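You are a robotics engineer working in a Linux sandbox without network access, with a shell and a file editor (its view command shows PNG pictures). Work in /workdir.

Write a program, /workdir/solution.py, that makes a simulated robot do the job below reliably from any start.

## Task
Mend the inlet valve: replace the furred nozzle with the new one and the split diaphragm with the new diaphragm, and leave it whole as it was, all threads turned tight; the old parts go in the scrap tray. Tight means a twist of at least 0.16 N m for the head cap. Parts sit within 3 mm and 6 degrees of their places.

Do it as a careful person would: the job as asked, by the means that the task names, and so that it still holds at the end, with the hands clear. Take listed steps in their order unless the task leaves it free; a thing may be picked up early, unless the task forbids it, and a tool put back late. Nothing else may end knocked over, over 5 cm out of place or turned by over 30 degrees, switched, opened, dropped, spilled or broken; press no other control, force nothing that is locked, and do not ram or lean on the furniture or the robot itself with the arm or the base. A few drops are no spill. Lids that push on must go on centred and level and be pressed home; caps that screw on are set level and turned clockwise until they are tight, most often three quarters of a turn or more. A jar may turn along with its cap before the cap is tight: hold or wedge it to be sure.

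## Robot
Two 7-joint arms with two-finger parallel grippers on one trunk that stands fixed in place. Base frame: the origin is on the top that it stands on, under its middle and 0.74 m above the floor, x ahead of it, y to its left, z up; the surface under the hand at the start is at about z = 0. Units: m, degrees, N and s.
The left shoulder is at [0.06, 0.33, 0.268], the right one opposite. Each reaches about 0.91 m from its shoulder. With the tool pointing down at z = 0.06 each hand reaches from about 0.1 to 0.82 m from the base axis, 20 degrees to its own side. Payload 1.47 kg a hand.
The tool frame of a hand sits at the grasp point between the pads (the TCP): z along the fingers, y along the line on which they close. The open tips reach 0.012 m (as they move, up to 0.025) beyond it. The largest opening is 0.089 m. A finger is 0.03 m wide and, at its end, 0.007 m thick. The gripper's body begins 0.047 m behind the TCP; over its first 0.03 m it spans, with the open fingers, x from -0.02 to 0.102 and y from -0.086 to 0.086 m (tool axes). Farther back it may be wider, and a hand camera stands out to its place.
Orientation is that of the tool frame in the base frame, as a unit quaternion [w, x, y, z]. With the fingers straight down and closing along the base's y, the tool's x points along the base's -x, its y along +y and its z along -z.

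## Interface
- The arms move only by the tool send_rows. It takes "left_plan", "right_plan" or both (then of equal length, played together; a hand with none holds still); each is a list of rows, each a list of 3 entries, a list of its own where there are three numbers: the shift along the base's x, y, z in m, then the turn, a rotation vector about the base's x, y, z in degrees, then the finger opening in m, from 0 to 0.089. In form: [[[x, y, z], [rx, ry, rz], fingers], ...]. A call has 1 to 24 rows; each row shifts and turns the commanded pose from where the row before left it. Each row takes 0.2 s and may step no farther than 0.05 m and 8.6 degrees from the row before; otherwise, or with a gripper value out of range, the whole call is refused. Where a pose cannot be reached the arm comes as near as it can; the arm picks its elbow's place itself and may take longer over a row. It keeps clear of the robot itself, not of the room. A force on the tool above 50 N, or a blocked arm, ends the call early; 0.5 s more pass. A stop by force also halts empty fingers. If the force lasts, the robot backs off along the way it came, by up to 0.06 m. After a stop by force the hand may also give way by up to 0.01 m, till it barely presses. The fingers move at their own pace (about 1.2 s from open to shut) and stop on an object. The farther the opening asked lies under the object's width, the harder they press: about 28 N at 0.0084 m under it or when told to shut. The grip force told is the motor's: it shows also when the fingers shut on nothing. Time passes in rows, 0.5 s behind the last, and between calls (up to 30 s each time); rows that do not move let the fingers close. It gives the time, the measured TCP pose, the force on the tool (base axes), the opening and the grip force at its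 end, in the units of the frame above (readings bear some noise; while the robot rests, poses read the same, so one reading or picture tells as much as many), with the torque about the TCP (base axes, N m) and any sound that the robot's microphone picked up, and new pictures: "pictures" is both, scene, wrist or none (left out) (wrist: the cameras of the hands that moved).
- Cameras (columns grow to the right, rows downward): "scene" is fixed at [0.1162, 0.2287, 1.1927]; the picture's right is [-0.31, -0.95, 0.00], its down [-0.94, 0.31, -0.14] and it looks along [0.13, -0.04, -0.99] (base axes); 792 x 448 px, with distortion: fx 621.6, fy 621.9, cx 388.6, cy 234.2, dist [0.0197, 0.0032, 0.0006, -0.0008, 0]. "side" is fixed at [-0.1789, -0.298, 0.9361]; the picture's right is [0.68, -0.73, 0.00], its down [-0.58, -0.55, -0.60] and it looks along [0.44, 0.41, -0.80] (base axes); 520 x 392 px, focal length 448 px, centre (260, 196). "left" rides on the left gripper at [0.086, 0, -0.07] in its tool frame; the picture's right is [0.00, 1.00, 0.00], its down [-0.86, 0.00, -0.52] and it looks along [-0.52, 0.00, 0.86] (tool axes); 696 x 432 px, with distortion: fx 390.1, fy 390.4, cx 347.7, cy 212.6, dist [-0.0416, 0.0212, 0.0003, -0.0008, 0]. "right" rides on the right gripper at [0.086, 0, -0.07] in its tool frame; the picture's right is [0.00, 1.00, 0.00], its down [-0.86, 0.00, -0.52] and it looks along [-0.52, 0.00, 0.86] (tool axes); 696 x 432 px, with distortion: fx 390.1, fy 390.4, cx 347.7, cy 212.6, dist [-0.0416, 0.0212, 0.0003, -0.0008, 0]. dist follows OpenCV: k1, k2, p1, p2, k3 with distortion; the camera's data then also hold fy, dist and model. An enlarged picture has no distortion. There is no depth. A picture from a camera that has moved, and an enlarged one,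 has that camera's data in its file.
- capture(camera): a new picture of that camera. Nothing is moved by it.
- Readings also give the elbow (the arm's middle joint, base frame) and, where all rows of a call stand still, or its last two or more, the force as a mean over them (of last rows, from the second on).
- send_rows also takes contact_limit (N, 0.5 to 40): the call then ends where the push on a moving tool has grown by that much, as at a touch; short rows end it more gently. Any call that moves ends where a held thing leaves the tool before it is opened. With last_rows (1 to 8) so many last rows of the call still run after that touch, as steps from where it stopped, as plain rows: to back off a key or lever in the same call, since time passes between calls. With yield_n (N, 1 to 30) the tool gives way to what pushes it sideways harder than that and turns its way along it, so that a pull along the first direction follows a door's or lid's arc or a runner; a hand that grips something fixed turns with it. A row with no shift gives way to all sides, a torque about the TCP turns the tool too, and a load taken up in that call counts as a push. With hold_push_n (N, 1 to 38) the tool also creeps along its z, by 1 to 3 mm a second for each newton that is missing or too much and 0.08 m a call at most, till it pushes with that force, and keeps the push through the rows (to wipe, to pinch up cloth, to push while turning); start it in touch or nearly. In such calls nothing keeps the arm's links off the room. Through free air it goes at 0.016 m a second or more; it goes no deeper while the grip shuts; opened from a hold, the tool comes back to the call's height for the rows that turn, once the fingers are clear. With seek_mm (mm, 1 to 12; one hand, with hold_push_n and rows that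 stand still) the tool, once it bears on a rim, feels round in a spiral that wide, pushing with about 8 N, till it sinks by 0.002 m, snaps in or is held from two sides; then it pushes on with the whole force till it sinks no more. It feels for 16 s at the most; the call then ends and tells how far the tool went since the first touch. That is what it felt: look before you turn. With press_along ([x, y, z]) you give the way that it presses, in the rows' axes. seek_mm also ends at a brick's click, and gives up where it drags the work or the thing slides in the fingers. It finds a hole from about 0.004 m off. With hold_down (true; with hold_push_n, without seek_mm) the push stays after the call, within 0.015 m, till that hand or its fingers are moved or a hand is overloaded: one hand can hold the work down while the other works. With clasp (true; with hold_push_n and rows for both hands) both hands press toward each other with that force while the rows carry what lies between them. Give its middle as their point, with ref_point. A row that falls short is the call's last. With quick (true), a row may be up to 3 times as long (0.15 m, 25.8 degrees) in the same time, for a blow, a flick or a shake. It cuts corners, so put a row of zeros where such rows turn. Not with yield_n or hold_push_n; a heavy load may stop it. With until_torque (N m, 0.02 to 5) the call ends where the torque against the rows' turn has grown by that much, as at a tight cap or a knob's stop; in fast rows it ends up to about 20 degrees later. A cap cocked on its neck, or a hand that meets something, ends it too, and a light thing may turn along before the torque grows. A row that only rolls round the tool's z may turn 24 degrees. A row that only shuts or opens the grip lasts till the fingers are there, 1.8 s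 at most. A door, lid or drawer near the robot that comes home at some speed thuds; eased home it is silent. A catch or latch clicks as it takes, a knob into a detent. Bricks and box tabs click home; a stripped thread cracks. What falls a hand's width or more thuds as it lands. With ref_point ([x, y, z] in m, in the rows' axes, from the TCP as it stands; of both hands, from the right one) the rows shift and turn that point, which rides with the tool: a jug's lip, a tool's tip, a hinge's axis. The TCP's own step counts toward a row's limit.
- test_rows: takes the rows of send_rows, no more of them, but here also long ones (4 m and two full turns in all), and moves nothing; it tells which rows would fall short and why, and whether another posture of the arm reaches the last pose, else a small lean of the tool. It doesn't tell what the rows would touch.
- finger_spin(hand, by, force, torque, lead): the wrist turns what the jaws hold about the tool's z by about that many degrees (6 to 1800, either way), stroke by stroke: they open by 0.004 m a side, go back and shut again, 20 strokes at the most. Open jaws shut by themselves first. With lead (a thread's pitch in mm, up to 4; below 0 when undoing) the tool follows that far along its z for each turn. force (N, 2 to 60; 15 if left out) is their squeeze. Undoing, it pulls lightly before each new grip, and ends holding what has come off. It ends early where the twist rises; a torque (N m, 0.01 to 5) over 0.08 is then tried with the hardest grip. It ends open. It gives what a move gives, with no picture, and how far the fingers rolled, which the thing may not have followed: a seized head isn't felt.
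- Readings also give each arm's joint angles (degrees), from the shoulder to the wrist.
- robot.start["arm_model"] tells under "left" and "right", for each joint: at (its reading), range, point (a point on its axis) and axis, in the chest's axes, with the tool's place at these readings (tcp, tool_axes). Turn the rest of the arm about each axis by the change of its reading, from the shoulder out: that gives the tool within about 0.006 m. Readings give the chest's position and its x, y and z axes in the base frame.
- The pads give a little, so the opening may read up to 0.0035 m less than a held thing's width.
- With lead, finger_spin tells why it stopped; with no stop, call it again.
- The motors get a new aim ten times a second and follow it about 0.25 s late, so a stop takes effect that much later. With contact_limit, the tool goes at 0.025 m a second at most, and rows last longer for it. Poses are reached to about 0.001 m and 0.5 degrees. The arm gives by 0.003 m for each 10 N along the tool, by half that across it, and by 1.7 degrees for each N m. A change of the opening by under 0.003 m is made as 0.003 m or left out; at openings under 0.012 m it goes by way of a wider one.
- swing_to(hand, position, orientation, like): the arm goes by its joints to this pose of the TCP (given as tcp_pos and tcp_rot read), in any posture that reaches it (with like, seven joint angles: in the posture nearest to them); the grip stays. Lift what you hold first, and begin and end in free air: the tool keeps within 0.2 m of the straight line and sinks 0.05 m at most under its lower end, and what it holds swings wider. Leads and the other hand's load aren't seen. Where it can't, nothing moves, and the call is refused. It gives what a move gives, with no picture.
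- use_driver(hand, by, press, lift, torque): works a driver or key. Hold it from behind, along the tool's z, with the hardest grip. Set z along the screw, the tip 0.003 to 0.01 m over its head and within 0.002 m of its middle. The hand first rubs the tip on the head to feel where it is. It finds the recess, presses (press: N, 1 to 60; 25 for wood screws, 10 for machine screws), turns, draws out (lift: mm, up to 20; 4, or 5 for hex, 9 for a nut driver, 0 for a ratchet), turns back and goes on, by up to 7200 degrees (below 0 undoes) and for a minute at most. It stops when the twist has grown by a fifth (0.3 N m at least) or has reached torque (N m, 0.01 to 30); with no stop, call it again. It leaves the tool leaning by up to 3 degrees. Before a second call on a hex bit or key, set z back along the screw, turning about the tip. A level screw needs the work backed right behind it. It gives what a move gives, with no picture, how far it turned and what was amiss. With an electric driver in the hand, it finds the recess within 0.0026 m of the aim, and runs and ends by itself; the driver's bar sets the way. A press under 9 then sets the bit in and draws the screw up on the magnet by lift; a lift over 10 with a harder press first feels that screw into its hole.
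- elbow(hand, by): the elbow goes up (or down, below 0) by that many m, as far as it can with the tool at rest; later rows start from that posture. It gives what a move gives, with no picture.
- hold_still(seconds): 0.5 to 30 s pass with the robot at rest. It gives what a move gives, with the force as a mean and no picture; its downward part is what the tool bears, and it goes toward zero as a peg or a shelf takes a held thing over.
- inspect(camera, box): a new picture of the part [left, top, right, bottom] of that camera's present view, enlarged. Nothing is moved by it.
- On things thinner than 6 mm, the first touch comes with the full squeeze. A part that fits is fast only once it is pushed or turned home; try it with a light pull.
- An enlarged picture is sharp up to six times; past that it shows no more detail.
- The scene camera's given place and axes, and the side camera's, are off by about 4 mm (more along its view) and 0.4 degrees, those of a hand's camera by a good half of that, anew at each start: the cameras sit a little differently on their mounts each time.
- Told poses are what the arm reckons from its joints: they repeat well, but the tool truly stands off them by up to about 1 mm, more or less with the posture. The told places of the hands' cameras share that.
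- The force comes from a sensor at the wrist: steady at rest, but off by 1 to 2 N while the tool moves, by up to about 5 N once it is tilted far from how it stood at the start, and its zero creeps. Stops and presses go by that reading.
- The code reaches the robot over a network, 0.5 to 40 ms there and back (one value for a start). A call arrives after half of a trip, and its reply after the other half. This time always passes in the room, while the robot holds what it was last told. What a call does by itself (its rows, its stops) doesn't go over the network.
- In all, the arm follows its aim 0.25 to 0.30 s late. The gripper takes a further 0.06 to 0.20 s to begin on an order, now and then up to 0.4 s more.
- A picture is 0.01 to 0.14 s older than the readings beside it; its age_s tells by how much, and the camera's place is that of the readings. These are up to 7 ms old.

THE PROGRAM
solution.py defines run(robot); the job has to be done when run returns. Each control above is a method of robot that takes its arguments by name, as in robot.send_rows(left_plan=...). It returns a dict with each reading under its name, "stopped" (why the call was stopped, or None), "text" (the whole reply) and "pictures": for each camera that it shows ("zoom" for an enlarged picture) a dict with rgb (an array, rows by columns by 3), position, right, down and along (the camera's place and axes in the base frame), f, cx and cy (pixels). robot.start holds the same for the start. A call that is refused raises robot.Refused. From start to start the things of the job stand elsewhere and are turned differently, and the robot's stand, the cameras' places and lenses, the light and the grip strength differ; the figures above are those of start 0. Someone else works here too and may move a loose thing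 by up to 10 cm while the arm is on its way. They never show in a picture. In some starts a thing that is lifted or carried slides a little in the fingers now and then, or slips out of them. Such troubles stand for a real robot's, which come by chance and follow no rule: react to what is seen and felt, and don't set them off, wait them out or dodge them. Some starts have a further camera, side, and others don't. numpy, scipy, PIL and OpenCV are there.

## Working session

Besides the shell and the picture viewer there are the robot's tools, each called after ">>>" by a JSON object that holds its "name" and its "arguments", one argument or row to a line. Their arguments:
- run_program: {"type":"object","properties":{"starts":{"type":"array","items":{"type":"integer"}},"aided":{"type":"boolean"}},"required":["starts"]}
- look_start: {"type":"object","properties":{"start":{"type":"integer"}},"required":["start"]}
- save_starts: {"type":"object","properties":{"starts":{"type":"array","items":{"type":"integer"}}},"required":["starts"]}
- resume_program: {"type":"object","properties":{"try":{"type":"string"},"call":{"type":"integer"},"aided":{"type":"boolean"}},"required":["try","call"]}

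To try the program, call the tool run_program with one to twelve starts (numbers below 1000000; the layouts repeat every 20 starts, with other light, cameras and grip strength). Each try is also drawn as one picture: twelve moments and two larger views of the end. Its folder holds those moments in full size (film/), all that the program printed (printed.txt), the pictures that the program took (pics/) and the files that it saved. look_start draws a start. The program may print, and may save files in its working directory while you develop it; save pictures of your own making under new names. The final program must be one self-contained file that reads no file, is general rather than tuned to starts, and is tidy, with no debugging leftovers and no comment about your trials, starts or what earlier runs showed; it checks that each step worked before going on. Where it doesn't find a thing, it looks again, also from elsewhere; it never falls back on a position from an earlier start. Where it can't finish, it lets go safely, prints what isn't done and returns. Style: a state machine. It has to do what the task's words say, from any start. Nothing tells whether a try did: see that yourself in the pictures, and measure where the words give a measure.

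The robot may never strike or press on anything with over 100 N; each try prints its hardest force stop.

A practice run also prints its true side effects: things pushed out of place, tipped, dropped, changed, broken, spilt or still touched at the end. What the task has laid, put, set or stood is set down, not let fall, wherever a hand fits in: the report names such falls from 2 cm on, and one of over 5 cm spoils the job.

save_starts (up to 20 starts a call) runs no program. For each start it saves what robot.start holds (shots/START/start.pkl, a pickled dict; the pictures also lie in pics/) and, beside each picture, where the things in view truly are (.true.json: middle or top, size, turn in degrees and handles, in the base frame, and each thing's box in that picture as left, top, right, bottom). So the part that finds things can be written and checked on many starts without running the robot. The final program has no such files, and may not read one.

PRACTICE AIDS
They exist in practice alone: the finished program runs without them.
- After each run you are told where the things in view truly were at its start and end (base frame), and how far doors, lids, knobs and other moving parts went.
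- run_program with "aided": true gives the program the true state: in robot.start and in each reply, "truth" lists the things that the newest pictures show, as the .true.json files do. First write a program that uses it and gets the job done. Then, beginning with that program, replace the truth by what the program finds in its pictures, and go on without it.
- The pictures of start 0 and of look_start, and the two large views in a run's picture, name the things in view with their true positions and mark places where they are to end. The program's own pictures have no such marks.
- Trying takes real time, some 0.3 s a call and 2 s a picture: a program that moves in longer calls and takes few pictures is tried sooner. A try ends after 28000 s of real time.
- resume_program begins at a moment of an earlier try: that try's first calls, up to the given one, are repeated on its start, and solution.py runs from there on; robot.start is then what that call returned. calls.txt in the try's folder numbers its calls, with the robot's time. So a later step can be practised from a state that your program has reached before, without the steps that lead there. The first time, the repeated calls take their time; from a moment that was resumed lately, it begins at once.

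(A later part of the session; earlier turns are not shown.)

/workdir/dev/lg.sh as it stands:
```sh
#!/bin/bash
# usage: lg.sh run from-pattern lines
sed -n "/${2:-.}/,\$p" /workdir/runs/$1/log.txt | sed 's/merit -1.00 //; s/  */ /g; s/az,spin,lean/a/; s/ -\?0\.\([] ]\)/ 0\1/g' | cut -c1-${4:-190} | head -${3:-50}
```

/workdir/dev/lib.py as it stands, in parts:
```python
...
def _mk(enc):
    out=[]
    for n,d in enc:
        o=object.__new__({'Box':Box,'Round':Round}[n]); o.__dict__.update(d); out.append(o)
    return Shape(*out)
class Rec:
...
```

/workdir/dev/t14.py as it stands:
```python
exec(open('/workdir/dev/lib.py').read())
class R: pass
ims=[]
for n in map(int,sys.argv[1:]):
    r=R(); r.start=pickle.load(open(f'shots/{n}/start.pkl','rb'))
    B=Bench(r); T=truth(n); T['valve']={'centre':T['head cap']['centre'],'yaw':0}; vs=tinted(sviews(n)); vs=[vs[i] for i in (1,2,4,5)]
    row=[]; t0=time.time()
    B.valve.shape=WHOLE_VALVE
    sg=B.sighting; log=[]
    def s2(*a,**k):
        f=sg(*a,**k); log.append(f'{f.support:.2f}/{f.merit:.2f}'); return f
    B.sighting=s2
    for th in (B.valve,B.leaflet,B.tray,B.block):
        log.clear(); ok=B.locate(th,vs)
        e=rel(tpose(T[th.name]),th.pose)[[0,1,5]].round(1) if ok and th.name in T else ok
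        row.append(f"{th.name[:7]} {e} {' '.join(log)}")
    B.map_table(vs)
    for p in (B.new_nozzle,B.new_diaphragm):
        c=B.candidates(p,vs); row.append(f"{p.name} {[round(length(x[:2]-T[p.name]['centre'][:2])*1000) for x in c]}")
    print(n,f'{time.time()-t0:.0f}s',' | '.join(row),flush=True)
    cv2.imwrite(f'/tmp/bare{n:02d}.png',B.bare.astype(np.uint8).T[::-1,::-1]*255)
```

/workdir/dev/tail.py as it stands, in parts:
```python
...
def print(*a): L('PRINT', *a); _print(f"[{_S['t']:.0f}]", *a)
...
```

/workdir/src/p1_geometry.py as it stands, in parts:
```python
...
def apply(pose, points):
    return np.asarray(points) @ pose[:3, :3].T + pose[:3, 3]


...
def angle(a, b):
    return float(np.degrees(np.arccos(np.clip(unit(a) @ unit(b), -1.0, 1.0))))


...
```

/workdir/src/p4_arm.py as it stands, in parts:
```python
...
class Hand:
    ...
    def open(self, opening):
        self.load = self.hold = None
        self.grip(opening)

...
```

```bash
cd /workdir; dev/lg.sh 017_start24 "== FIT new nozzle" 75 400 | grep -v "place\|choose\|closed" | cut -c1-330
```

```text
 408.6 c252 62s == FIT new nozzle
 415.1 c256 63s sight_loose new nozzle #65 sup 0.93 share 1.00 merit 0.93 moved [0.3 0.4 0 0. 0 0.1] err [-0.1 -0.5 1. ] tilt 1/0 yaw 90.1|20/-139.0
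 425.4 c264 64s sight_seat new nozzle #66 sup 0.82 share 1.00 moved [0.7 0.7 0 0. 0 0. ] valve err [-0.4 -0.7] yaw -0.98
 425.4 c265 64s sight_load new nozzle #67 sup 0.83 share 0.99 moved [-0.2 0 0.8 0 -0.6 0 ] err [-0.8 -0.1 1.4] tilt 0/1 yaw 105.1|-63/-124.0 
 429.9 c267 64s feel True left [ 0.8 0.7 15.5] F [1.1 0 0.3] right p=[328.1 -75.6 164.9] a=[43. 2. 0 -0.]
 448.5 c268 64s seek [329.3 -76.1 153.6] F [-4. -1.6 11. ] 8, -0.3251, 0.5639] right joints allow a turn about the tool's z of: [220.0, -170.0] the right tool went since the first touch: [0.0005, -0.0004, -0.0003] chest position: [0.0, 0.0, 0.2679] chest axes: [[1.0, 0.0, 0.0001], [0.0, 1.0, 0.0], [-0.0001, 0.0, 1.0]]
 454.6 c274 64s sight_seat new nozzle #68 sup 0.60 share 0.97 moved [-1. -0.3 0 0. 0 0. ] valve err [-1.3 -1. ] yaw -0.98
 454.6 c275 64s seated new nozzle True #69 sup 0.94 share 0.85 merit 0.94 moved [-0.1 -0.1 0 0. 0 -0. ] err [-0.3 -1. -0.5] tilt 0/0 yaw -1.0|0/-124.0
 454.6 c275 64s == FIT seat ring
 463.2 c280 65s sight_loose seat ring #70 sup 0.87 share 1.00 merit 0.75 moved [ 0.1 0 0. 0 0. 0 ] err [-0.9 0.9 0 ] tilt 0/0 yaw -90.0|0/-179.0
 477.2 c289 66s sight_seat seat ring #71 sup 0.64 share 0.92 moved [0.9 0.5 0 0. 0 0. ] valve err [-0.4 -0.5] yaw -0.98
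 477.2 c290 66s sight_load seat ring #72 sup 0.68 share 0.99 moved [ 0.1 -0.1 0.3 0 1.4 0 ] err [-0.5 -0.5 0 ] tilt 0/0 yaw -0.3|-24/-89.0 
 485.9 c293 66s feel True left [1.2 0.4 3.4] F [ 3.4 -0.1 -0.8] right p=[328.4 -75.8 152.8] a=[43. 1. 0 -0.]
 489.8 c297 66s sight_seat seat ring #73 sup 0.76 share 0.93 moved [-0.8 0.1 0 0. 0 0. ] valve err [-1.2 -0.4] yaw -0.98
 489.8 c298 67s seated seat ring True #74 sup 0.91 share 0.93 merit 0.71 moved [-0. 0.1 0 0. 0 0. ] err [-0.2 -0.4 0 ] tilt 0/0 yaw -1.0|0/-90.0
 489.8 c298 67s == FIT new diaphragm
 495.7 c302 68s sight_loose new diaphragm #75 sup 0.83 share 1.00 merit 0.83 moved [ 0.3 -1.3 0 0. 0 0. ] err [-0.2 -1. -0.5] tilt 0/0 yaw 149.9|0/53.0
 508.6 c312 68s sight_seat new diaphragm #76 sup 0.88 share 0.93 moved [ 0.1 0 0. 0 0. 0 ] valve err [-1.1 -0.4] yaw -0.98
 508.6 c313 68s sight_load new diaphragm #77 sup 0.71 share 0.48 moved [-0. -0.4 0.3 0 5. 0 ] err [-1.4 -0.3 -0.3] tilt 5/0 yaw 135.1|-136/39.0 | CHANGED from err [-1.1 -0.5 0 ] tilt 0/0 yaw 135.1|123/39.0
 513.5 c315 68s feel True left [0.5 0.4 3.1] F [ 0.4 -0.3 0.4] right p=[328.7 -74.5 171.4] a=[44. 2. 0 5.]
 517.7 c319 68s sight_seat new diaphragm #78 sup 0.78 share 0.92 moved [-0.3 0 0. 0 0. 0 ] valve err [-1.5 -0.4] yaw -0.98
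 517.7 c320 69s seated new diaphragm True #79 sup 0.79 share 1.00 merit 0.79 moved [-1.4 -0.8 0 0. 0 0. ] err [ 0.5 -0.4 -1.5] tilt 0/5 yaw -1.0|0/39.0
 517.7 c320 69s == FIT head cap
 527.1 c324 72s sight_loose head cap #80 sup 0.83 share 1.00 merit 0.68 moved [-0. 0 0. 0 0. 0] err [-1.2 -0.4 0.6] tilt 0/0 yaw -75.0|0/-163.0
 539.8 c332 72s sight_seat head cap #81 sup 0.74 share 0.78 moved [-1.6 -0.8 0 0. 0 0. ] valve err [-3.1 -1.2] yaw -0.98
 539.8 c333 72s sight_load head cap #82 sup 0.76 share 0.87 moved [ 0.4 -0.1 0.7 0 -0.6 0 ] err [-0.4 -1.2 1. ] tilt 0/0 yaw -15.3|59/-103.0 
 546.1 c335 73s feel True left [ 0.2 0.7 24.9] F [ 0.3 -0.1 0.1] right p=[324.6 -76.2 176.1] a=[44. 1. 0 0.]
 553.4 c336 73s STOP stopped in row 1 (right hand): it sank and bears again, or is held from two sides; the commanded pose is now the measured one
 553.4 c336 73s seek [327.8 -73.6 154.4] F [ 0.5 -0.6 0.2] rst touch: [0.003, 0.0028, -0.0217] chest position: [0.0, 0.0, 0.2679] chest axes: [[1.0, 0.0, 0.0], [0.0, 1.0, 0.0], [0.0, 0.0, 1.0]] stopped in row 1 (right hand): it sank and bears again, or is held from two sides; the commanded pose is now the measured one
 557.1 c340 73s sight_seat head cap #83 sup 0.78 share 1.00 moved [1.6 3. 0 0. 0 0. ] valve err [-1.5 1.7] yaw -0.98
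 557.1 c341 73s seated head cap True #84 sup 0.76 share 1.00 merit 0.63 moved [0. 0.1 0 0. 0 0. ] err [-0.5 -0.3 1. ] tilt 0/0 yaw -1.0|0/-102.0
 557.1 c341 73s == TIGHTEN head cap
 562.2 c345 75s sight_seat head cap #85 sup 0.83 share 1.00 moved [-0. 0 0. 0 0. 0] valve err [-1.5 1.8] yaw -0.98
 730.3 c442 76s STOP stopped in row 18 (right hand): the torque grew by the amount asked; the commanded pose is now the measured one
 730.3 c442 76s twist 45 -45 True T=-0.110 F=[ 1. -0.3 0.2] turns=3.94
 732.0 c444 76s twist -20 -22 False T=0.020 F=[ 6.8 0.6 -0.1] turns=3.95
 733.8 c446 76s twist -22 -24 False T=0.120 F=[ 5.8 1.3 -0.2] turns=3.95
 735.6 c448 76s twist -24 -26 False T=0.120 F=[ 5.9 1.2 -0.4] turns=3.96
 737.4 c450 76s twist -26 -28 False T=0.140 F=[ 8.1 1.5 -0.1] turns=3.96
 739.1 c452 76s twist -28 -30 False T=0.120 F=[ 8.3 1.5 -0.1] turns=3.97
 740.9 c454 76s twist -30 -32 False T=0.190 F=[8.7 1.2 0.1] turns=3.97
 742.7 c456 76s twist -32 -34 False T=0.200 F=[ 8.7 1. -0.3] turns=3.98
 744.5 c458 76s twist -34 -36 False T=0.150 F=[ 9. 0.9 -0.1] turns=3.98
 746.2 c460 76s twist -36 -38 False T=0.270 F=[ 8.9 1.2 -0.1] turns=3.99
 750.0 c463 76s == FIT float arm
 755.2 c467 76s sight_loose float arm #86 sup 0.97 share 0.71 merit 0.97 moved [-0.3 -0.7 0 0. 0 0.1] err [-0.8 -1.2 0.1] tilt 0/0 yaw -119.4|0/-119.0
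 765.9 c475 76s sight_seat float arm #87 sup 0.86 share 0.17 moved [ 2.2 -2.2 0 0. 0 0. ] valve err [ 0.7 -0.4] yaw -0.98
 765.9 c476 76s sight_load float arm #88 sup 0.78 share 0.51 moved [-0. 0.3 -2. 0 2.1 0 ] err [-0.8 -1.4 0.1] tilt 0/0 yaw -90.7|-163/-91.0 
 770.6 c478 76s feel True left [ 0.6 0.6 17.2] F [0.8 0.3 0.7] right p=[ 327.3 -222.8 167.5] a=[22. 67. 0 -0.]
 774.0 c479 76s STOP stopped in row 1 (right hand): it sank and bears again, or is held from two sides; the commanded pose is now the measured one
 774.0 c479 76s seek [ 326.7 -222.4 158.6] F [ 0.2 -0.2 0.9] t touch: [-0.0003, 0.0001, -0.0076] chest position: [0.0, 0.0, 0.2679] chest axes: [[1.0, 0.0, 0.0], [0.0, 1.0, 0.0], [0.0, 0.0, 1.0]] stopped in row 1 (right hand): it sank and bears again, or is held from two sides; the commanded pose is now the measured one
 783.2 c480 76s STOP stopped in row 1 (right hand): it sank and bears again, or is held from two sides; the commanded pose is now the measured one
 783.2 c480 76s seek [ 326.7 -224.4 152.6] F [0.4 1.1 0.6] touch: [-0.0007, -0.0023, -0.0059] chest position: [0.0, 0.0, 0.2679] chest axes: [[1.0, 0.0, 0.0], [0.0, 1.0, 0.0], [0.0, 0.0, 1.0]] stopped in row 1 (right hand): it sank and bears again, or is held from two sides; the commanded pose is now the measured one
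 786.9 c484 77s sight_seat float arm #89 sup 0.91 share 0.54 moved [-0.6 -0.1 0 0. 0 0. ] valve err [ 0.1 -0.5] yaw -0.98
 786.9 c485 77s seated float arm True #90 sup 0.97 share 0.69 merit 0.97 moved [ 0.4 -0.2 0 0. 0 -1. ] err [-0.6 -0.5 0.1] tilt 0/0 yaw -91.0|0/-92.0
 786.9 c485 77s == FIT pivot pin
 794.0 c489 78s sight_loose pivot pin #91 sup 0.95 share 1.00 merit 0.95 moved [ 0.1 -0.1 0 0. 0 -0.2] err [ 0.4 -1.1 -0.6] tilt 90/90 yaw 135.6|136/45.0
```

```bash
cd /workdir && dev/lg.sh 017_start25 "== FIT new nozzle" 200 200 | grep -v "place\|choose\|closed" | sed 's/ left p=.*//; s/ share [0-9.]*//; s/yaw.*//' | cut -c1-150
```

```text
 422.4 c254 68s == FIT new nozzle
 428.9 c258 70s sight_loose new nozzle #62 sup 0.89 merit 0.89 moved [-0.3 -0.1 0 0. 0 0. ] err [0.3 0.2 1.5] tilt 0/0 
 439.0 c266 70s sight_seat new nozzle #63 sup 0.75 moved [ 0.2 -0.5 0 0. 0 0. ] valve err [-0.2 0.4] 
 439.0 c267 70s sight_load new nozzle #64 sup 0.86 moved [-0.3 0 1. 0 -1.4 0 ] err [0.2 0 2.5] tilt 0/0 
 442.8 c269 70s feel True left [ 1. -0.4 17.7] F [ 0.3 -0.7 -0.1]
 445.9 c270 70s STOP stopped in row 1 (left hand): it sank and bears again, or is held from two sides; the commanded pose is now the measured one
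 445.9 c270 70s seek [329.9 175.7 154.8] F [-0.1 0.2 0.3] : [-0.0003, -0.0012, -0.0113] chest position: [0.0001, -0.0003, 0.2681] chest axes: [[1.0, 0
 452.1 c271 70s STOP stopped in row 1 (left hand): it sank and bears again, or is held from two sides; the commanded pose is now the measured one
 452.1 c271 70s seek [329.5 174.3 155.1] F [ 0.4 0.8 -0.1] ch: [-0.0012, -0.001, 0.0001] chest position: [0.0001, -0.0003, 0.2681] chest axes: [[1.0, 
 453.6 c272 70s last fit #64 sup 0.86 moved [-0.3 0 1. 0 -1.4 0 ]
 453.6 c272 70s PRINT Could not fit the new nozzle: the new nozzle does not go into its seat.
 453.6 c272 70s == FIT new nozzle
 455.9 c276 70s sight_seat new nozzle #65 sup 0.77 moved [-0.1 0.1 0 0. 0 0. ] valve err [-0.3 0.5] 
 455.9 c277 71s sight_load new nozzle #66 sup 0.28 moved [-0. 0 -1.1 0 -0.8 0 ] err [ 1.7 -2.1 2.6] tilt 0/1 
 459.9 c279 71s feel True left [ 0.2 -0.8 17.7] F [ 1.7 -1.6 0.4]
 463.0 c280 71s STOP stopped in row 1 (left hand): it sank and bears again, or is held from two sides; the commanded pose is now the measured one
 463.0 c280 71s seek [329.9 175.5 154.9] F [-0.2 -0.4 0.8] h: [0.0007, -0.0012, -0.0113] chest position: [0.0001, -0.0003, 0.2681] chest axes: [[1.0, 
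 469.2 c281 71s STOP stopped in row 1 (left hand): it sank and bears again, or is held from two sides; the commanded pose is now the measured one
 469.2 c281 71s seek [329.6 174. 154.8] F [0.7 1.2 0.3] h: [-0.0012, -0.0011, 0.0001] chest position: [0.0001, -0.0003, 0.2681] chest axes: [[1.0, 0.0
 470.8 c282 71s last fit #66 sup 0.28 moved [-0. 0 -1.1 0 -0.8 0 ]
 470.8 c282 71s PRINT Could not fit the new nozzle: the new nozzle does not go into its seat.
 470.8 c282 71s == PUT_ASIDE new nozzle
 475.1 c286 71s sight_load new nozzle #67 sup 0.51 moved [-0.1 -0.8 -0.8 0 2.1 0 ] err [ 2.4 -1.5 2.6] tilt 0/1 
 479.1 c288 71s feel True left [-0.2 -0.5 6.6] F [0.3 0.2 0 ]
 483.0 c292 71s sight_loose new nozzle #68 sup 0.94 merit 0.94 moved [-3.6 0.5 0 0. 0 0. ] err [-0.6 0.5 -0.5] tilt 0/0 
 483.0 c292 71s == FIT new nozzle
 486.6 c296 73s sight_loose new nozzle #69 sup 0.93 merit 0.93 moved [ 0.2 0 0. 0 0. 0 ] err [-0.4 0.5 -0.5] tilt 0/0 
 497.1 c304 73s sight_seat new nozzle #70 sup 0.75 moved [0.2 0 0. 0 0. 0 ] valve err [-0.1 0.6] 
 497.1 c305 73s sight_load new nozzle #71 sup 0.86 moved [-0.1 0 -1.3 0 -1.1 0 ] err [-0.7 1.1 -0.6] tilt 0/0 
 504.1 c307 73s feel True left [-0. -0.1 2.3] F [-0.3 0.2 0.2]
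 507.8 c311 73s sight_seat new nozzle #72 sup 0.82 moved [-0.2 0 0. 0 0. 0 ] valve err [-0.3 0.6] 
 507.8 c312 74s seated new nozzle True #73 sup 0.94 merit 0.94 moved [0. 0.1 0 0. 0 0. ] err [-1.3 0.6 -0.5] tilt 0/0 
 507.8 c312 74s == FIT seat ring
 513.2 c316 75s sight_loose seat ring #74 sup 0.90 merit 0.68 moved [ 0.4 -0.4 0 0. 0 0. ] err [-0.6 0.1 0 ] tilt 0/0 
 523.7 c324 75s sight_seat seat ring #75 sup 0.82 moved [0.1 0.1 0 0. 0 0. ] valve err [-0.1 0.6] 
 523.7 c325 75s sight_load seat ring #76 sup 0.72 moved [ 0.1 0 -0.2 0 -0. 0 ] err [-0.8 0.4 0.1] tilt 0/0 
 531.1 c327 75s feel True left [ 0.5 -0.1 5.9] F [ 0 -0.4 0 ]
 537.6 c328 75s STOP stopped in row 1 (left hand): it sank and bears again, or is held from two sides; the commanded pose is now the measured one
 537.6 c328 75s seek [329. 175.1 152.3] F [0. 0.8 0.6] : [-0.0007, -0.0021, -0.0023] chest position: [0.0001, -0.0003, 0.2681] chest axes: [[1.0, 0.0,
 541.6 c332 76s sight_seat seat ring #77 sup 0.74 moved [-0.6 -0.6 0 0. 0 0. ] valve err [-0.8 0 ] 
 541.6 c333 76s seated seat ring True #78 sup 0.90 merit 0.90 moved [-0. 0 0. 0 0. 0] err [0.2 0 0. ] tilt 0/0 
 541.6 c333 76s == FIT new diaphragm
 546.5 c337 77s sight_loose new diaphragm #79 sup 0.91 merit 0.91 moved [-0.4 0 0. 0 0. 0 ] err [-0.6 0.4 -0.5] tilt 0/0 
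 557.0 c345 77s sight_seat new diaphragm #80 sup 0.92 moved [-0.5 0 0. 0 0. 0 ] valve err [-1.2 0 ] 
 557.0 c346 77s sight_load new diaphragm #81 sup 0.64 moved [-0.2 0.4 -0.3 0 0.9 0 ] err [ 0 -0.2 0.2] tilt 0/1 
 561.7 c348 77s feel True left [ 1. -0.4 4.4] F [ 0 -0.2 0.4]
 565.7 c352 78s sight_seat new diaphragm #82 sup 0.60 moved [0.1 0.9 0 0. 0 0. ] valve err [-1.2 0.9] 
 565.7 c353 78s seated new diaphragm False #83 sup 0.78 merit 0.78 moved [-2.6 2.4 0 0. 0 -0. ] err [ 0.8 -1.1 -1.5] tilt 0/7 
 565.7 c353 78s == FIND new diaphragm
 568.8 c357 78s seated new diaphragm False #84 sup 0.83 merit 0.83 moved [-2.3 2. 0 0. 0 0. ] err [ 0.8 -1.1 -1.5] tilt 0/7 
 568.8 c357 78s examine new diaphragm [328.8 175.9 147.5]
 575.6 c365 81s examined new diaphragm False #90 sup 0.24 merit 0.10 moved [ 0.5 -0.8 0.5 -0.4 1.6 0 ] err [ 0.8 -1.1 -1.5] tilt 0/7 
 583.1 c369 81s examine new diaphragm [323.6 11.2 6.5]
 592.0 c377 85s examined new diaphragm False #97 sup 0.18 merit 0.17 moved [ 5.5 -1.1 0 0. 0 0. ] err [ 0.8 -1.1 -1.5] tilt 0/7 
 612.1 c390 86s calibrate left #98 sup 0.89 moved [-0.1 0 0.2 0 -0. 0 ] [ 6.9 -19.9]
 634.5 c404 88s calibrate right #99 sup 0.87 moved [ 0 0. 0 0. 0 0.] [ 7.1 -20.7]
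 634.5 c404 88s examine new diaphragm [363.5 35.2 6.5]
 650.8 c413 89s examined new diaphragm False #105 sup 0.00 merit 0.00 moved [0. 0 0. 0 0. 0] err [ 0.8 -1.1 -1.5] tilt 0/7 
 650.8 c413 89s examine new diaphragm [356.6 180.9 6.5]
 666.6 c422 93s examined new diaphragm False #112 sup 0.20 merit 0.20 moved [-0.9 -0.9 0 0. 0 -0. ] err [ 0.8 -1.1 -1.5] tilt 0/7 
 666.6 c422 93s examine new diaphragm [358.4 126.9 6.5]
 679.7 c430 96s examined new diaphragm False #118 sup 0.22 merit 0.16 moved [-1.3 1.3 0.8 0.3 -0.8 0 ] err [ 0.8 -1.1 -1.5] tilt 0/7 
 679.7 c430 96s last fit #118 sup 0.22 merit 0.16 moved [-1.3 1.3 0.8 0.3 -0.8 0 ]
 679.7 c430 96s PRINT Could not find the new diaphragm: the new diaphragm is nowhere to be seen.
 679.7 c430 96s == FIND new diaphragm
 686.0 c434 97s seated new diaphragm True #119 sup 0.91 merit 0.91 moved [-1.4 0.6 0 0. 0 0. ] err [ 0.8 -1.1 -1.5] tilt 0/7 
 686.0 c434 97s == FIT head cap
 697.8 c439 101s sight_loose head cap #120 sup 0.85 merit 0.59 moved [0.3 0.3 0 0. 0 0. ] err [-0.9 0.4 0.6] tilt 0/0 
 711.5 c448 102s sight_seat head cap #121 sup 0.68 moved [ 0.8 -1. 0 0. 0 0. ] valve err [-0.4 -0.1] 
 711.5 c449 102s sight_load head cap #122 sup 0.77 moved [-0. -0.1 0.7 0 0.2 0 ] err [ 0.6 -1. 1.3] tilt 0/0 
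 722.6 c452 102s feel True left [-0.4 0.5 4.3] F [0.4 0.5 1. ] right p=[325.3 171.2 154.4] a=[ 62. -2. 0 -15.]
 726.6 c456 102s sight_seat head cap #123 sup 0.82 moved [-2.5 -0.8 0 0. 0 0. ] valve err [-2.9 -0.9] 
 726.6 c457 102s seated head cap True #124 sup 0.81 merit 0.81 moved [-0. 0.1 0 0. 0 0. ] err [ 0.1 -0.9 1. ] tilt 0/0 
 726.6 c457 102s == TIGHTEN head cap
 731.2 c461 103s sight_seat head cap #125 sup 0.77 moved [-0. 0.1 0 0. 0 0. ] valve err [-2.9 -0.8] 
 864.5 c540 104s STOP stopped in row 9 (right hand): the torque grew by the amount asked; the commanded pose is now the measured one
 864.5 c540 104s twist 45 -45 True T=0.020 F=[0.9 0.7 0.5] turns=3.17
 866.3 c542 104s twist -17 -19 False T=0.060 F=[6.3 4.4 0.5] turns=3.17
 868.1 c544 104s twist -19 -21 False T=0.060 F=[6.5 4.3 0.6] turns=3.18
 869.9 c546 104s twist -21 -23 False T=0.070 F=[6. 4.9 0.5] turns=3.18
 871.7 c548 104s twist -23 -25 False T=0.060 F=[6.3 5. 0.7] turns=3.19
 873.5 c550 104s twist -25 -27 False T=0.050 F=[6.1 4.6 0.7] turns=3.19
 875.3 c552 104s twist -27 -29 False T=0.140 F=[6.6 4.3 0.7] turns=3.20
 877.1 c554 104s twist -29 -31 False T=0.180 F=[6.4 4.7 0.6] turns=3.21
 878.9 c556 104s twist -31 -33 False T=0.240 F=[6.9 5.5 0.8] turns=3.21
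 880.7 c558 104s twist -33 -35 False T=0.300 F=[6.2 4.4 0.6] turns=3.21
 882.5 c560 104s twist -35 -37 False T=0.370 F=[6.1 4. 0.6] turns=3.22
 886.3 c563 104s last fit #125 sup 0.77 moved [-0. 0.1 0 0. 0 0. ]
 886.3 c563 104s PRINT Could not tighten the head cap: the cap sticks before it is down.
 886.3 c563 104s == UNSCREW head cap
 890.2 c567 105s sight_seat head cap #126 sup 0.78 moved [2.8 0.3 0 0. 0 0. ] valve err [-0.1 -0.4] 
 989.5 c640 106s == PUT_ASIDE head cap
1001.9 c644 115s sight_seat head cap #127 sup 0.75 moved [-0.3 -0.2 0 0. 0 0. ] valve err [-0.4 -0.6] 
1016.4 c652 115s sight_load head cap #128 sup 0.85 moved [ 0.3 -0.1 0.4 0 0.3 0 ] err [-1.2 -0.1 0.6] tilt 0/0 
1021.0 c654 115s feel True left [0.3 0.1 4.2] F [0.7 0 1.2] right p=[ 576.8 -279.9 31.5] a=[ 6. -5. -2. -15.]
1024.8 c658 115s sight_loose head cap #129 sup 0.84 merit 0.60 moved [ 0.7 -0.1 0 0. 0 0. ] err [-0.3 -0.1 0.6] tilt 0/0 
1024.8 c658 115s == FIT head cap
1030.4 c662 119s sight_loose head cap #130 sup 0.84 merit 0.60 moved [0. 0.1 0 0. 0 0. ] err [-0.3 0 0.6] tilt 0/0 
1044.2 c671 120s sight_seat head cap #131 sup 0.68 moved [-0.4 0.6 0 0. 0 0. ] valve err [-0.8 -0.1] 
1044.2 c672 120s sight_load head cap #132 sup 0.79 moved [0.1 0 0.4 0 1.3 0 ] err [-0.7 -0.3 0.6] tilt 0/1 
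1053.9 c675 120s feel True left [ 0.4 -0.1 10.1] F [1.4 0.2 0.8] right p=[327.9 171.9 160.8] a=[ 62. -2. -1. -15.]
1059.4 c676 120s STOP stopped in row 1 (right hand): it sank and bears again, or is held from two sides; the commanded pose is now the measured one
1059.4 c676 120s seek [327.6 171.5 160.6] F [1.2 0.1 0.8] 02, -0.0004, -0.0002] chest position: [0.0001, -0.0003, 0.2681] chest axes: [[1.0, -0.0001, 
1076.6 c677 120s seek [328.1 171.5 159.9] F [8.9 1.7 7.2] 0.157, -0.2492, 0.538] right joints allow a turn about the tool's z of: [170.0, -220.0] the 
1082.4 c681 120s last fit #132 sup 0.79 moved [0.1 0 0.4 0 1.3 0 ]
1082.4 c681 120s PRINT Could not fit the head cap: the head cap does not go into its seat.
1082.4 c681 120s == FIT head cap
1084.6 c685 120s sight_seat head cap #133 sup 0.31 moved [0.7 0.3 0 0. 0 0. ] valve err [-0.1 0.2] 
1084.6 c686 120s sight_load head cap #134 sup 0.75 moved [-0.5 0 5.5 0 0.1 0 ] err [ 0 -0.3 1.6] tilt 0/0 
1091.0 c688 120s feel True left [ 0.3 0.3 26. ] F [0.6 0.2 0.1] right p=[328. 171.7 182.2] a=[ 62. -2. 0 -15.]
1098.3 c689 120s STOP stopped in row 1 (right hand): it sank and bears again, or is held from two sides; the commanded pose is now the measured one
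1098.3 c689 120s seek [327.9 171.3 160. ] F [ 0.9 -0.2 1.1] [-0.0002, -0.0003, -0.0001] chest position: [0.0001, -0.0003, 0.2681] chest axes: [[1.0, 0
1102.2 c693 121s sight_seat head cap #135 sup 0.80 moved [-0.4 -0.5 0 0. 0 0. ] valve err [-0.5 -0.3] 
1102.2 c694 121s seated head cap True #136 sup 0.76 merit 0.76 moved [ 0 0. 0 0. 0 -0.] err [-0.5 -0.3 1. ] tilt 0/0 
1102.2 c694 121s == TIGHTEN head cap
1106.5 c698 122s sight_seat head cap #137 sup 0.78 moved [ 0.5 -0.1 0 0. 0 0. ] valve err [-0. -0.4] 
1265.2 c795 123s STOP stopped in row 18 (right hand): the torque grew by the amount asked; the commanded pose is now the measured one
1265.2 c795 123s twist 45 -45 True T=-0.070 F=[0.7 0.3 0.2] turns=3.94
1267.0 c797 123s twist -24 -26 False T=0.120 F=[1.2 0 0.3] turns=3.94
1268.8 c799 123s twist -26 -28 False T=0.150 F=[ 1. -0.1 0.3] turns=3.95
1270.6 c801 123s twist -28 -30 False T=0.150 F=[ 1.7 -0.4 0.3] turns=3.95
1272.4 c803 123s twist -30 -32 False T=0.160 F=[ 0.7 -0.5 0.3] turns=3.96
1274.2 c805 123s twist -32 -34 False T=0.210 F=[0.7 0.2 0.3] turns=3.96
1276.0 c807 123s twist -34 -36 False T=0.230 F=[1. 0 0.1] turns=3.97
1277.8 c809 123s twist -36 -38 False T=0.250 F=[1. 0 0.2] turns=3.97
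1279.6 c811 123s twist -38 -40 False T=0.280 F=[ 1.1 -0.1 0.4] turns=3.98
1283.0 c814 123s == FIT float arm
1289.0 c818 123s sight_loose float arm #138 sup 0.98 merit 0.98 moved [ 0.3 -0.2 0 0. 0 0.1] err [-0.5 -1. 0.1] tilt 0/0 
1300.4 c826 123s sight_seat float arm #139 sup 0.88 moved [ 0.6 0 0. 0 0. 0 ] valve err [ 0.6 -0.4] 
1300.4 c827 123s sight_load float arm #140 sup 0.85 moved [ 0.2 0.1 -1.8 0 1.4 0 ] err [ 0.3 -1.3 -0.1] tilt 0/0 
1305.0 c829 123s feel True left [-0.2 0.8 18.2] F [ 0.9 -0.3 1.5] right p=[328.1 27.4 168.5] a=[53. 37. 0 -0.]
1308.1 c830 123s STOP stopped in row 1 (right hand): it sank and bears again, or is held from two sides; the commanded pose is now the measured one
1308.1 c830 123s seek [328.8 28.4 158.4] F [ 0.4 -0.4 0.6] h: [0.0003, 0.0004, -0.0092] chest position: [0.0001, -0.0003, 0.2681] chest axes: [[1.0, 0
1317.5 c831 123s STOP stopped in row 1 (right hand): it sank and bears again, or is held from two sides; the commanded pose is now the measured one
1317.5 c831 123s seek [330.5 27.4 152.4] F [ 0.6 -0.2 0.6] h: [0.0012, -0.0011, -0.006] chest position: [0.0001, -0.0003, 0.2681] chest axes: [[1.0, 0
1321.5 c835 124s sight_seat float arm #141 sup 0.87 moved [ 0.7 -0.4 0 0. 0 0. ] valve err [ 1.3 -0.8] 
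1321.5 c836 124s seated float arm True #142 sup 0.96 merit 0.96 moved [-0.4 0 0. 0 0. 0.5] err [ 0.8 -0.8 0.1] tilt 0/0 
1321.5 c836 124s == FIT pivot pin
1327.5 c840 126s sight_loose pivot pin #143 sup 0.95 merit 0.95 moved [ 0 0. 0 0. 0 -0.1] err [-0.2 -0.2 -0.6] tilt 90/90 
1338.4 c848 126s sight_seat pivot pin #144 sup 0.83 moved [-2. 0.9 0 0. 0 0. ] valve err [-0.6 0 ] 
1338.4 c849 126s sight_load pivot pin #145 sup 0.89 moved [ 0 0.2 -0.9 0 1.3 0 ] err [ 0.1 -0.4 0.2] tilt 90/90 
1344.2 c851 126s feel True left [-25.5 -0.3 -0.7] F [ 0.6 -1.2 -2.2] right p=[277. 116.4 198.6] a=[ 64. -64. 0 0.]
1347.7 c852 126s STOP stopped in row 1 (right hand): it sank and bears again, or is held from two sides; the commanded pose is now the measured one
1347.7 c852 126s seek [301.1 115.7 198.1] F [-0.5 -0.4 -0.1] : [0.0231, -0.0007, -0.0002] chest position: [0.0001, -0.0003, 0.2681] chest axes: [[1.0,
1352.1 c856 126s sight_seat pivot pin #146 sup 0.74 moved [ 0.5 0 0. 0 0. 0 ] valve err [-0.2 0 ] 
1352.1 c857 126s seated pivot pin True #147 sup 0.73 merit 0.73 moved [1.4 0.4 0 0. 0 0.2] err [-1. -1. 0] tilt 90/94 
1352.1 c857 126s == CHECK valve
1362.0 c865 127s seated float arm True #151 sup 0.89 merit 0.89 moved [ 0.7 -0.6 0 0. 0 0.5] err [-0.7 0 0.1] tilt 0/0 
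1362.0 c865 127s seated pivot pin True #152 sup 0.59 merit 0.44 moved [0.7 0.1 0 0. 0 0.2] err [-1. -1. 0] tilt 90/94 
1370.4 c867 127s PRINT The valve is mended.
```

```bash
cd /workdir; for r in 015_start4 016_start24 017_start24 017_start25; do echo $r; ls -l --time-style=full-iso runs/$r/ | awk '{print $7,$9}' | cut -c1-8,19-; ls -l --time-style=full-iso runs/$r/pics/*.png | awk '{print $7}' | sort | sed -n '1p;$p'; done; ps aux --sort=-%cpu | head -5 | cut -c1-150
```

```text
015_start4
 
00:00:00 calls.txt
20:04:05 film
00:00:00 film.png
20:03:35 fits.pkl
20:08:24 keys.pkl
20:03:35 log.txt
20:03:28 pics
20:03:35 printed.txt
19:38:01 solution.py
00:00:00.000000000
00:00:00.000000000
016_start24
 
00:00:00 calls.txt
20:24:04 film
00:00:00 film.png
20:23:39 fits.pkl
20:25:40 keys.pkl
20:23:39 log.txt
20:22:45 pics
20:23:39 printed.txt
20:23:39 snaps.pkl
20:13:23 solution.py
00:00:00.000000000
00:00:00.000000000
017_start24
 
00:00:00 calls.txt
21:03:48 film
00:00:00 film.png
21:03:07 fits.pkl
21:03:07 log.txt
21:02:57 pics
21:03:07 printed.txt
21:03:07 snaps.pkl
20:34:33 solution.py
00:00:00.000000000
00:00:00.000000000
017_start25
 
00:00:00 calls.txt
21:15:43 film
00:00:00 film.png
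21:15:08 fits.pkl
21:15:08 log.txt
21:15:03 pics
21:15:08 printed.txt
21:15:08 snaps.pkl
20:34:33 solution.py
00:00:00.000000000
00:00:00.000000000
USER       PID %CPU %MEM    VSZ   RSS TTY      STAT START   TIME COMMAND
root      3118  0.7  0.0      0     0 ?        I    19:01   1:03 [kdamond.0]
root         1  0.5  0.3  65684 13408 ?        S<Ll 17:38   1:06 /process_api --firecracker-init --addr 0.0.0.0:2024 --max-ws-buffer-size 32768 --bloc
root      4463  0.0  0.0      0     0 ?        R    20:50   0:00 [kworker/1:1-events]
```

```bash
cd /workdir && for r in runs/01[0-7]*; do echo $r $(stat -c %y $r/solution.py | cut -c12-19) $(stat -c %y $r/pics | cut -c12-19) $(stat -c %y $r/film | cut -c12-19) $(tail -1 $r/calls.txt | cut -c1-40) pics $(ls $r/pics/*.png | wc -l); done; head -20 runs/017_start24/calls.txt | cut -c1-200; nproc; free -m; ps aux | wc -l
```

```text
runs/010_start1 18:19:31 18:24:08 18:24:22 154 202.6 s capture pics 38
runs/010_start12 18:19:31 18:23:59 18:24:12 154 191.3 s capture pics 38
runs/010_start15 18:19:57 18:24:19 18:24:33 154 202.3 s capture pics 38
runs/010_start18 18:19:31 18:24:03 18:24:17 154 201.3 s capture pics 38
runs/010_start22 18:19:57 18:24:20 18:24:34 154 205.0 s capture pics 38
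runs/010_start3 18:19:58 18:24:11 18:24:24 154 188.9 s capture pics 38
runs/010_start5 18:19:31 18:24:11 18:24:25 154 202.6 s capture pics 38
runs/010_start7 18:19:58 18:24:17 18:24:31 154 201.5 s capture pics 38
runs/011_start0 18:34:29 18:35:45 18:35:56 39 44.0 s capture pics 11
runs/011_start1 18:34:29 18:35:46 18:35:56 39 46.0 s capture pics 11
runs/011_start2 18:35:03 18:36:14 18:36:22 39 44.4 s capture pics 11
runs/011_start3 18:35:39 18:36:45 18:36:53 39 45.5 s capture pics 11
runs/011_start4 18:35:03 18:36:12 18:36:20 39 43.2 s capture pics 11
runs/011_start5 18:35:03 18:36:14 18:36:22 39 45.9 s capture pics 11
runs/011_start6 18:35:03 18:36:14 18:36:22 39 43.7 s capture pics 11
runs/011_start7 18:35:36 18:36:44 18:36:52 39 45.2 s capture pics 11
runs/011_start8 18:34:29 18:35:45 18:35:56 39 45.3 s capture pics 11
runs/011_start9 18:34:29 18:35:45 18:35:56 39 44.4 s capture pics 11
runs/012_start10 18:38:25 18:39:21 18:39:29 39 42.4 s capture pics 11
runs/012_start11 18:37:32 18:38:33 18:38:41 39 43.8 s capture pics 11
runs/012_start12 18:37:58 18:38:58 18:39:05 39 43.4 s capture pics 11
runs/012_start13 18:38:00 18:38:59 18:39:07 39 43.2 s capture pics 11
runs/012_start14 18:38:03 18:39:06 18:39:14 39 44.6 s capture pics 11
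runs/012_start15 18:38:29 18:39:30 18:39:38 39 46.9 s capture pics 11
runs/012_start16 18:37:34 18:38:37 18:38:45 39 45.9 s capture pics 11
runs/012_start17 18:38:01 18:39:03 18:39:09 39 46.2 s capture pics 11
runs/012_start18 18:37:32 18:38:32 18:38:40 39 44.7 s capture pics 11
runs/012_start19 18:37:30 18:38:29 18:38:37 39 42.9 s capture pics 11
runs/013_start15 19:16:33 19:24:13 19:25:03 214 370.0 s test_rows pics 28
runs/014_start15 19:26:12 19:34:48 19:36:05 226 399.6 s hold_still pics 26
runs/014_start4 19:26:11 19:35:33 19:36:33 215 393.0 s test_rows pics 28
runs/015_start15 19:38:01 20:06:50 20:07:31 704 1171.2 s inspect pics 81
runs/015_start4 19:38:01 20:03:28 20:04:05 569 954.5 s send_rows pics 69
runs/016_start24 20:13:23 20:22:45 20:24:04 239 389.3 s inspect pics 30
runs/016_start25 20:13:23 20:23:25 20:24:45 240 421.5 s inspect pics 30
runs/017_start24 20:34:33 21:02:57 21:03:48 519 859.1 s send_rows pics 68
runs/017_start25 20:34:33 21:15:03 21:15:43 867 1370.4 s send_rows pics 106
1 0.8 s send_rows
2 1.8 s send_rows
3 5.4 s swing_to
4 8.9 s swing_to
5 9.0 s test_rows
6 11.9 s send_rows
7 12.9 s hold_still
8 13.0 s capture
9 13.0 s test_rows
10 15.6 s send_rows
11 16.6 s hold_still
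12 16.6 s capture
13 16.6 s test_rows
14 20.2 s send_rows
15 21.2 s hold_still
16 21.2 s capture
17 27.5 s send_rows
18 29.5 s send_rows
19 29.5 s test_rows
20 32.5 s send_rows
2
               total        used        free      shared  buff/cache   available
Mem:            3984         248        3808          13         102        3735
Swap:              0           0           0
83
```

```bash
cd /workdir && grep -h "examined" runs/017_start2*/log.txt | head -4 | cut -c1-200; cat > dev/t23.py <<'E'
exec(open('/workdir/dev/lib.py').read())
R=Rec(sys.argv[1])
for k in range(int(sys.argv[2]),int(sys.argv[3])):
    r=R.f[k]; sh=_mk(r['shape']); print(k,r['slack'],round(r['support'],2),apply(r['start'],sh.middle)*1000,round(angle(r['start'][:3,2],Z)),'->',apply(r['pose'],sh.middle)*1000,round(angle(r['pose'][:3,2],Z),1))
E
python3 dev/t23.py 017_start24 22 34;python3 dev/t23.py 017_start25 22 33; /usr/bin/time -v python3 dev/t14.py 4 2>&1 | grep -i "maxim"
```

```text
  79.7 c38    33s  examined new nozzle True #31 sup 0.63 share 1.00 merit 0.63 moved [-0.2  1.8  0.   0.   0.   0. ] err [-0.4 -0.9  1. ] tilt 1/0 yaw 90.0|20/-139.0
  94.4 c46    38s  examined new diaphragm True #43 sup 0.80 share 1.00 merit 0.80 moved [-0.4  1.4  0.   0.   0.   0. ] err [-0.4  0.3 -0.5] tilt 0/0 yaw 149.9|0/53.0
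  86.3 c40    32s  examined new nozzle True #30 sup 0.59 share 1.00 merit 0.59 moved [-0.3  1.9  0.   0.   0.   0. ] err [0.6 0.3 1.5] tilt 0/0 yaw 119.7|147/165.0
 101.8 c48    36s  examined new diaphragm True #40 sup 0.82 share 1.00 merit 0.82 moved [0.1 1.1 0.  0.  0.  0. ] err [-0.2  0.4 -0.5] tilt 0/0 yaw 0.0|0/127.0
22 (3, 3, 3, 10, 10, 0) 0.9 [ 453.64 -153.91   15.37] 0 -> [ 453.59 -153.9    15.03] 0.6
23 (3, 3, 3, 10, 10, 0) 0.9 [ 453.48 -153.87   14.86] 15 -> [ 453.59 -153.89   15.03] 0.6
24 (3, 3, 3, 10, 10, 0) 0.9 [ 453.41 -153.73   14.71] 15 -> [ 453.59 -153.89   15.03] 0.6
25 (3, 3, 3, 10, 10, 0) 0.89 [ 453.77 -154.32   15.87] 15 -> [ 453.59 -153.89   15.02] 0.6
26 (3, 3, 3, 10, 10, 0) 0.91 [ 453.76 -154.41   15.91] 15 -> [ 453.59 -153.9    15.02] 0.6
27 (4, 4, 0, 0, 0, 3) 0.63 [ 453.59 -153.9    13.5 ] 0 -> [ 453.39 -152.12   13.5 ] 0.0
28 (4, 4, 0, 0, 0, 3) 0.62 [ 453.59 -153.89   13.5 ] 0 -> [ 453.39 -152.11   13.5 ] 0.0
29 (4, 4, 0, 0, 0, 3) 0.63 [ 453.59 -153.89   13.5 ] 0 -> [ 453.4  -152.12   13.5 ] 0.0
30 (4, 4, 0, 0, 0, 3) 0.62 [ 453.59 -153.89   13.5 ] 0 -> [ 453.39 -152.12   13.5 ] 0.0
31 (4, 4, 0, 0, 0, 3) 0.63 [ 453.59 -153.9    13.5 ] 0 -> [ 453.4  -152.11   13.5 ] 0.0
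32 (3, 3, 3, 10, 10, 0) 0.89 [384.59 152.02   7.62] 15 -> [385.92 151.97   7.89] 1.5
33 (3, 3, 3, 10, 10, 0) 0.89 [384.73 152.37   7.4 ] 15 -> [385.93 151.96   7.93] 1.5
22 (3, 3, 3, 10, 10, 0) 0.88 [251.57  89.24  15.84] 0 -> [251.61  89.3   15.47] 0.4
23 (3, 3, 3, 10, 10, 0) 0.88 [251.54  88.87  16.58] 15 -> [251.6   89.29  15.49] 0.4
24 (3, 3, 3, 10, 10, 0) 0.47 [251.83  89.03  17.02] 180 -> [251.77  89.24  15.24] 169.4
25 (3, 3, 3, 10, 10, 0) 0.89 [251.51  88.78  16.64] 15 -> [251.6   89.29  15.48] 0.4
26 (3, 3, 3, 10, 10, 0) 0.89 [251.55  88.87  16.58] 15 -> [251.6   89.29  15.48] 0.4
27 (4, 4, 0, 0, 0, 3) 0.6 [251.61  89.3   13.5 ] 0 -> [251.28  91.14  13.5 ] 0.0
28 (4, 4, 0, 0, 0, 3) 0.6 [251.6   89.29  13.5 ] 0 -> [251.28  91.13  13.5 ] 0.0
29 (4, 4, 0, 0, 0, 3) 0.61 [251.6   89.29  13.5 ] 0 -> [251.28  91.13  13.5 ] 0.0
30 (4, 4, 0, 0, 0, 3) 0.59 [251.6   89.29  13.5 ] 0 -> [251.28  91.14  13.5 ] 0.0
31 (3, 3, 3, 10, 10, 0) 0.82 [415.91 255.41   7.86] 0 -> [415.74 255.29   7.79] 2.9
32 (3, 3, 3, 10, 10, 0) 0.82 [415.52 256.66   6.51] 15 -> [415.71 255.31   7.7 ] 2.7
```

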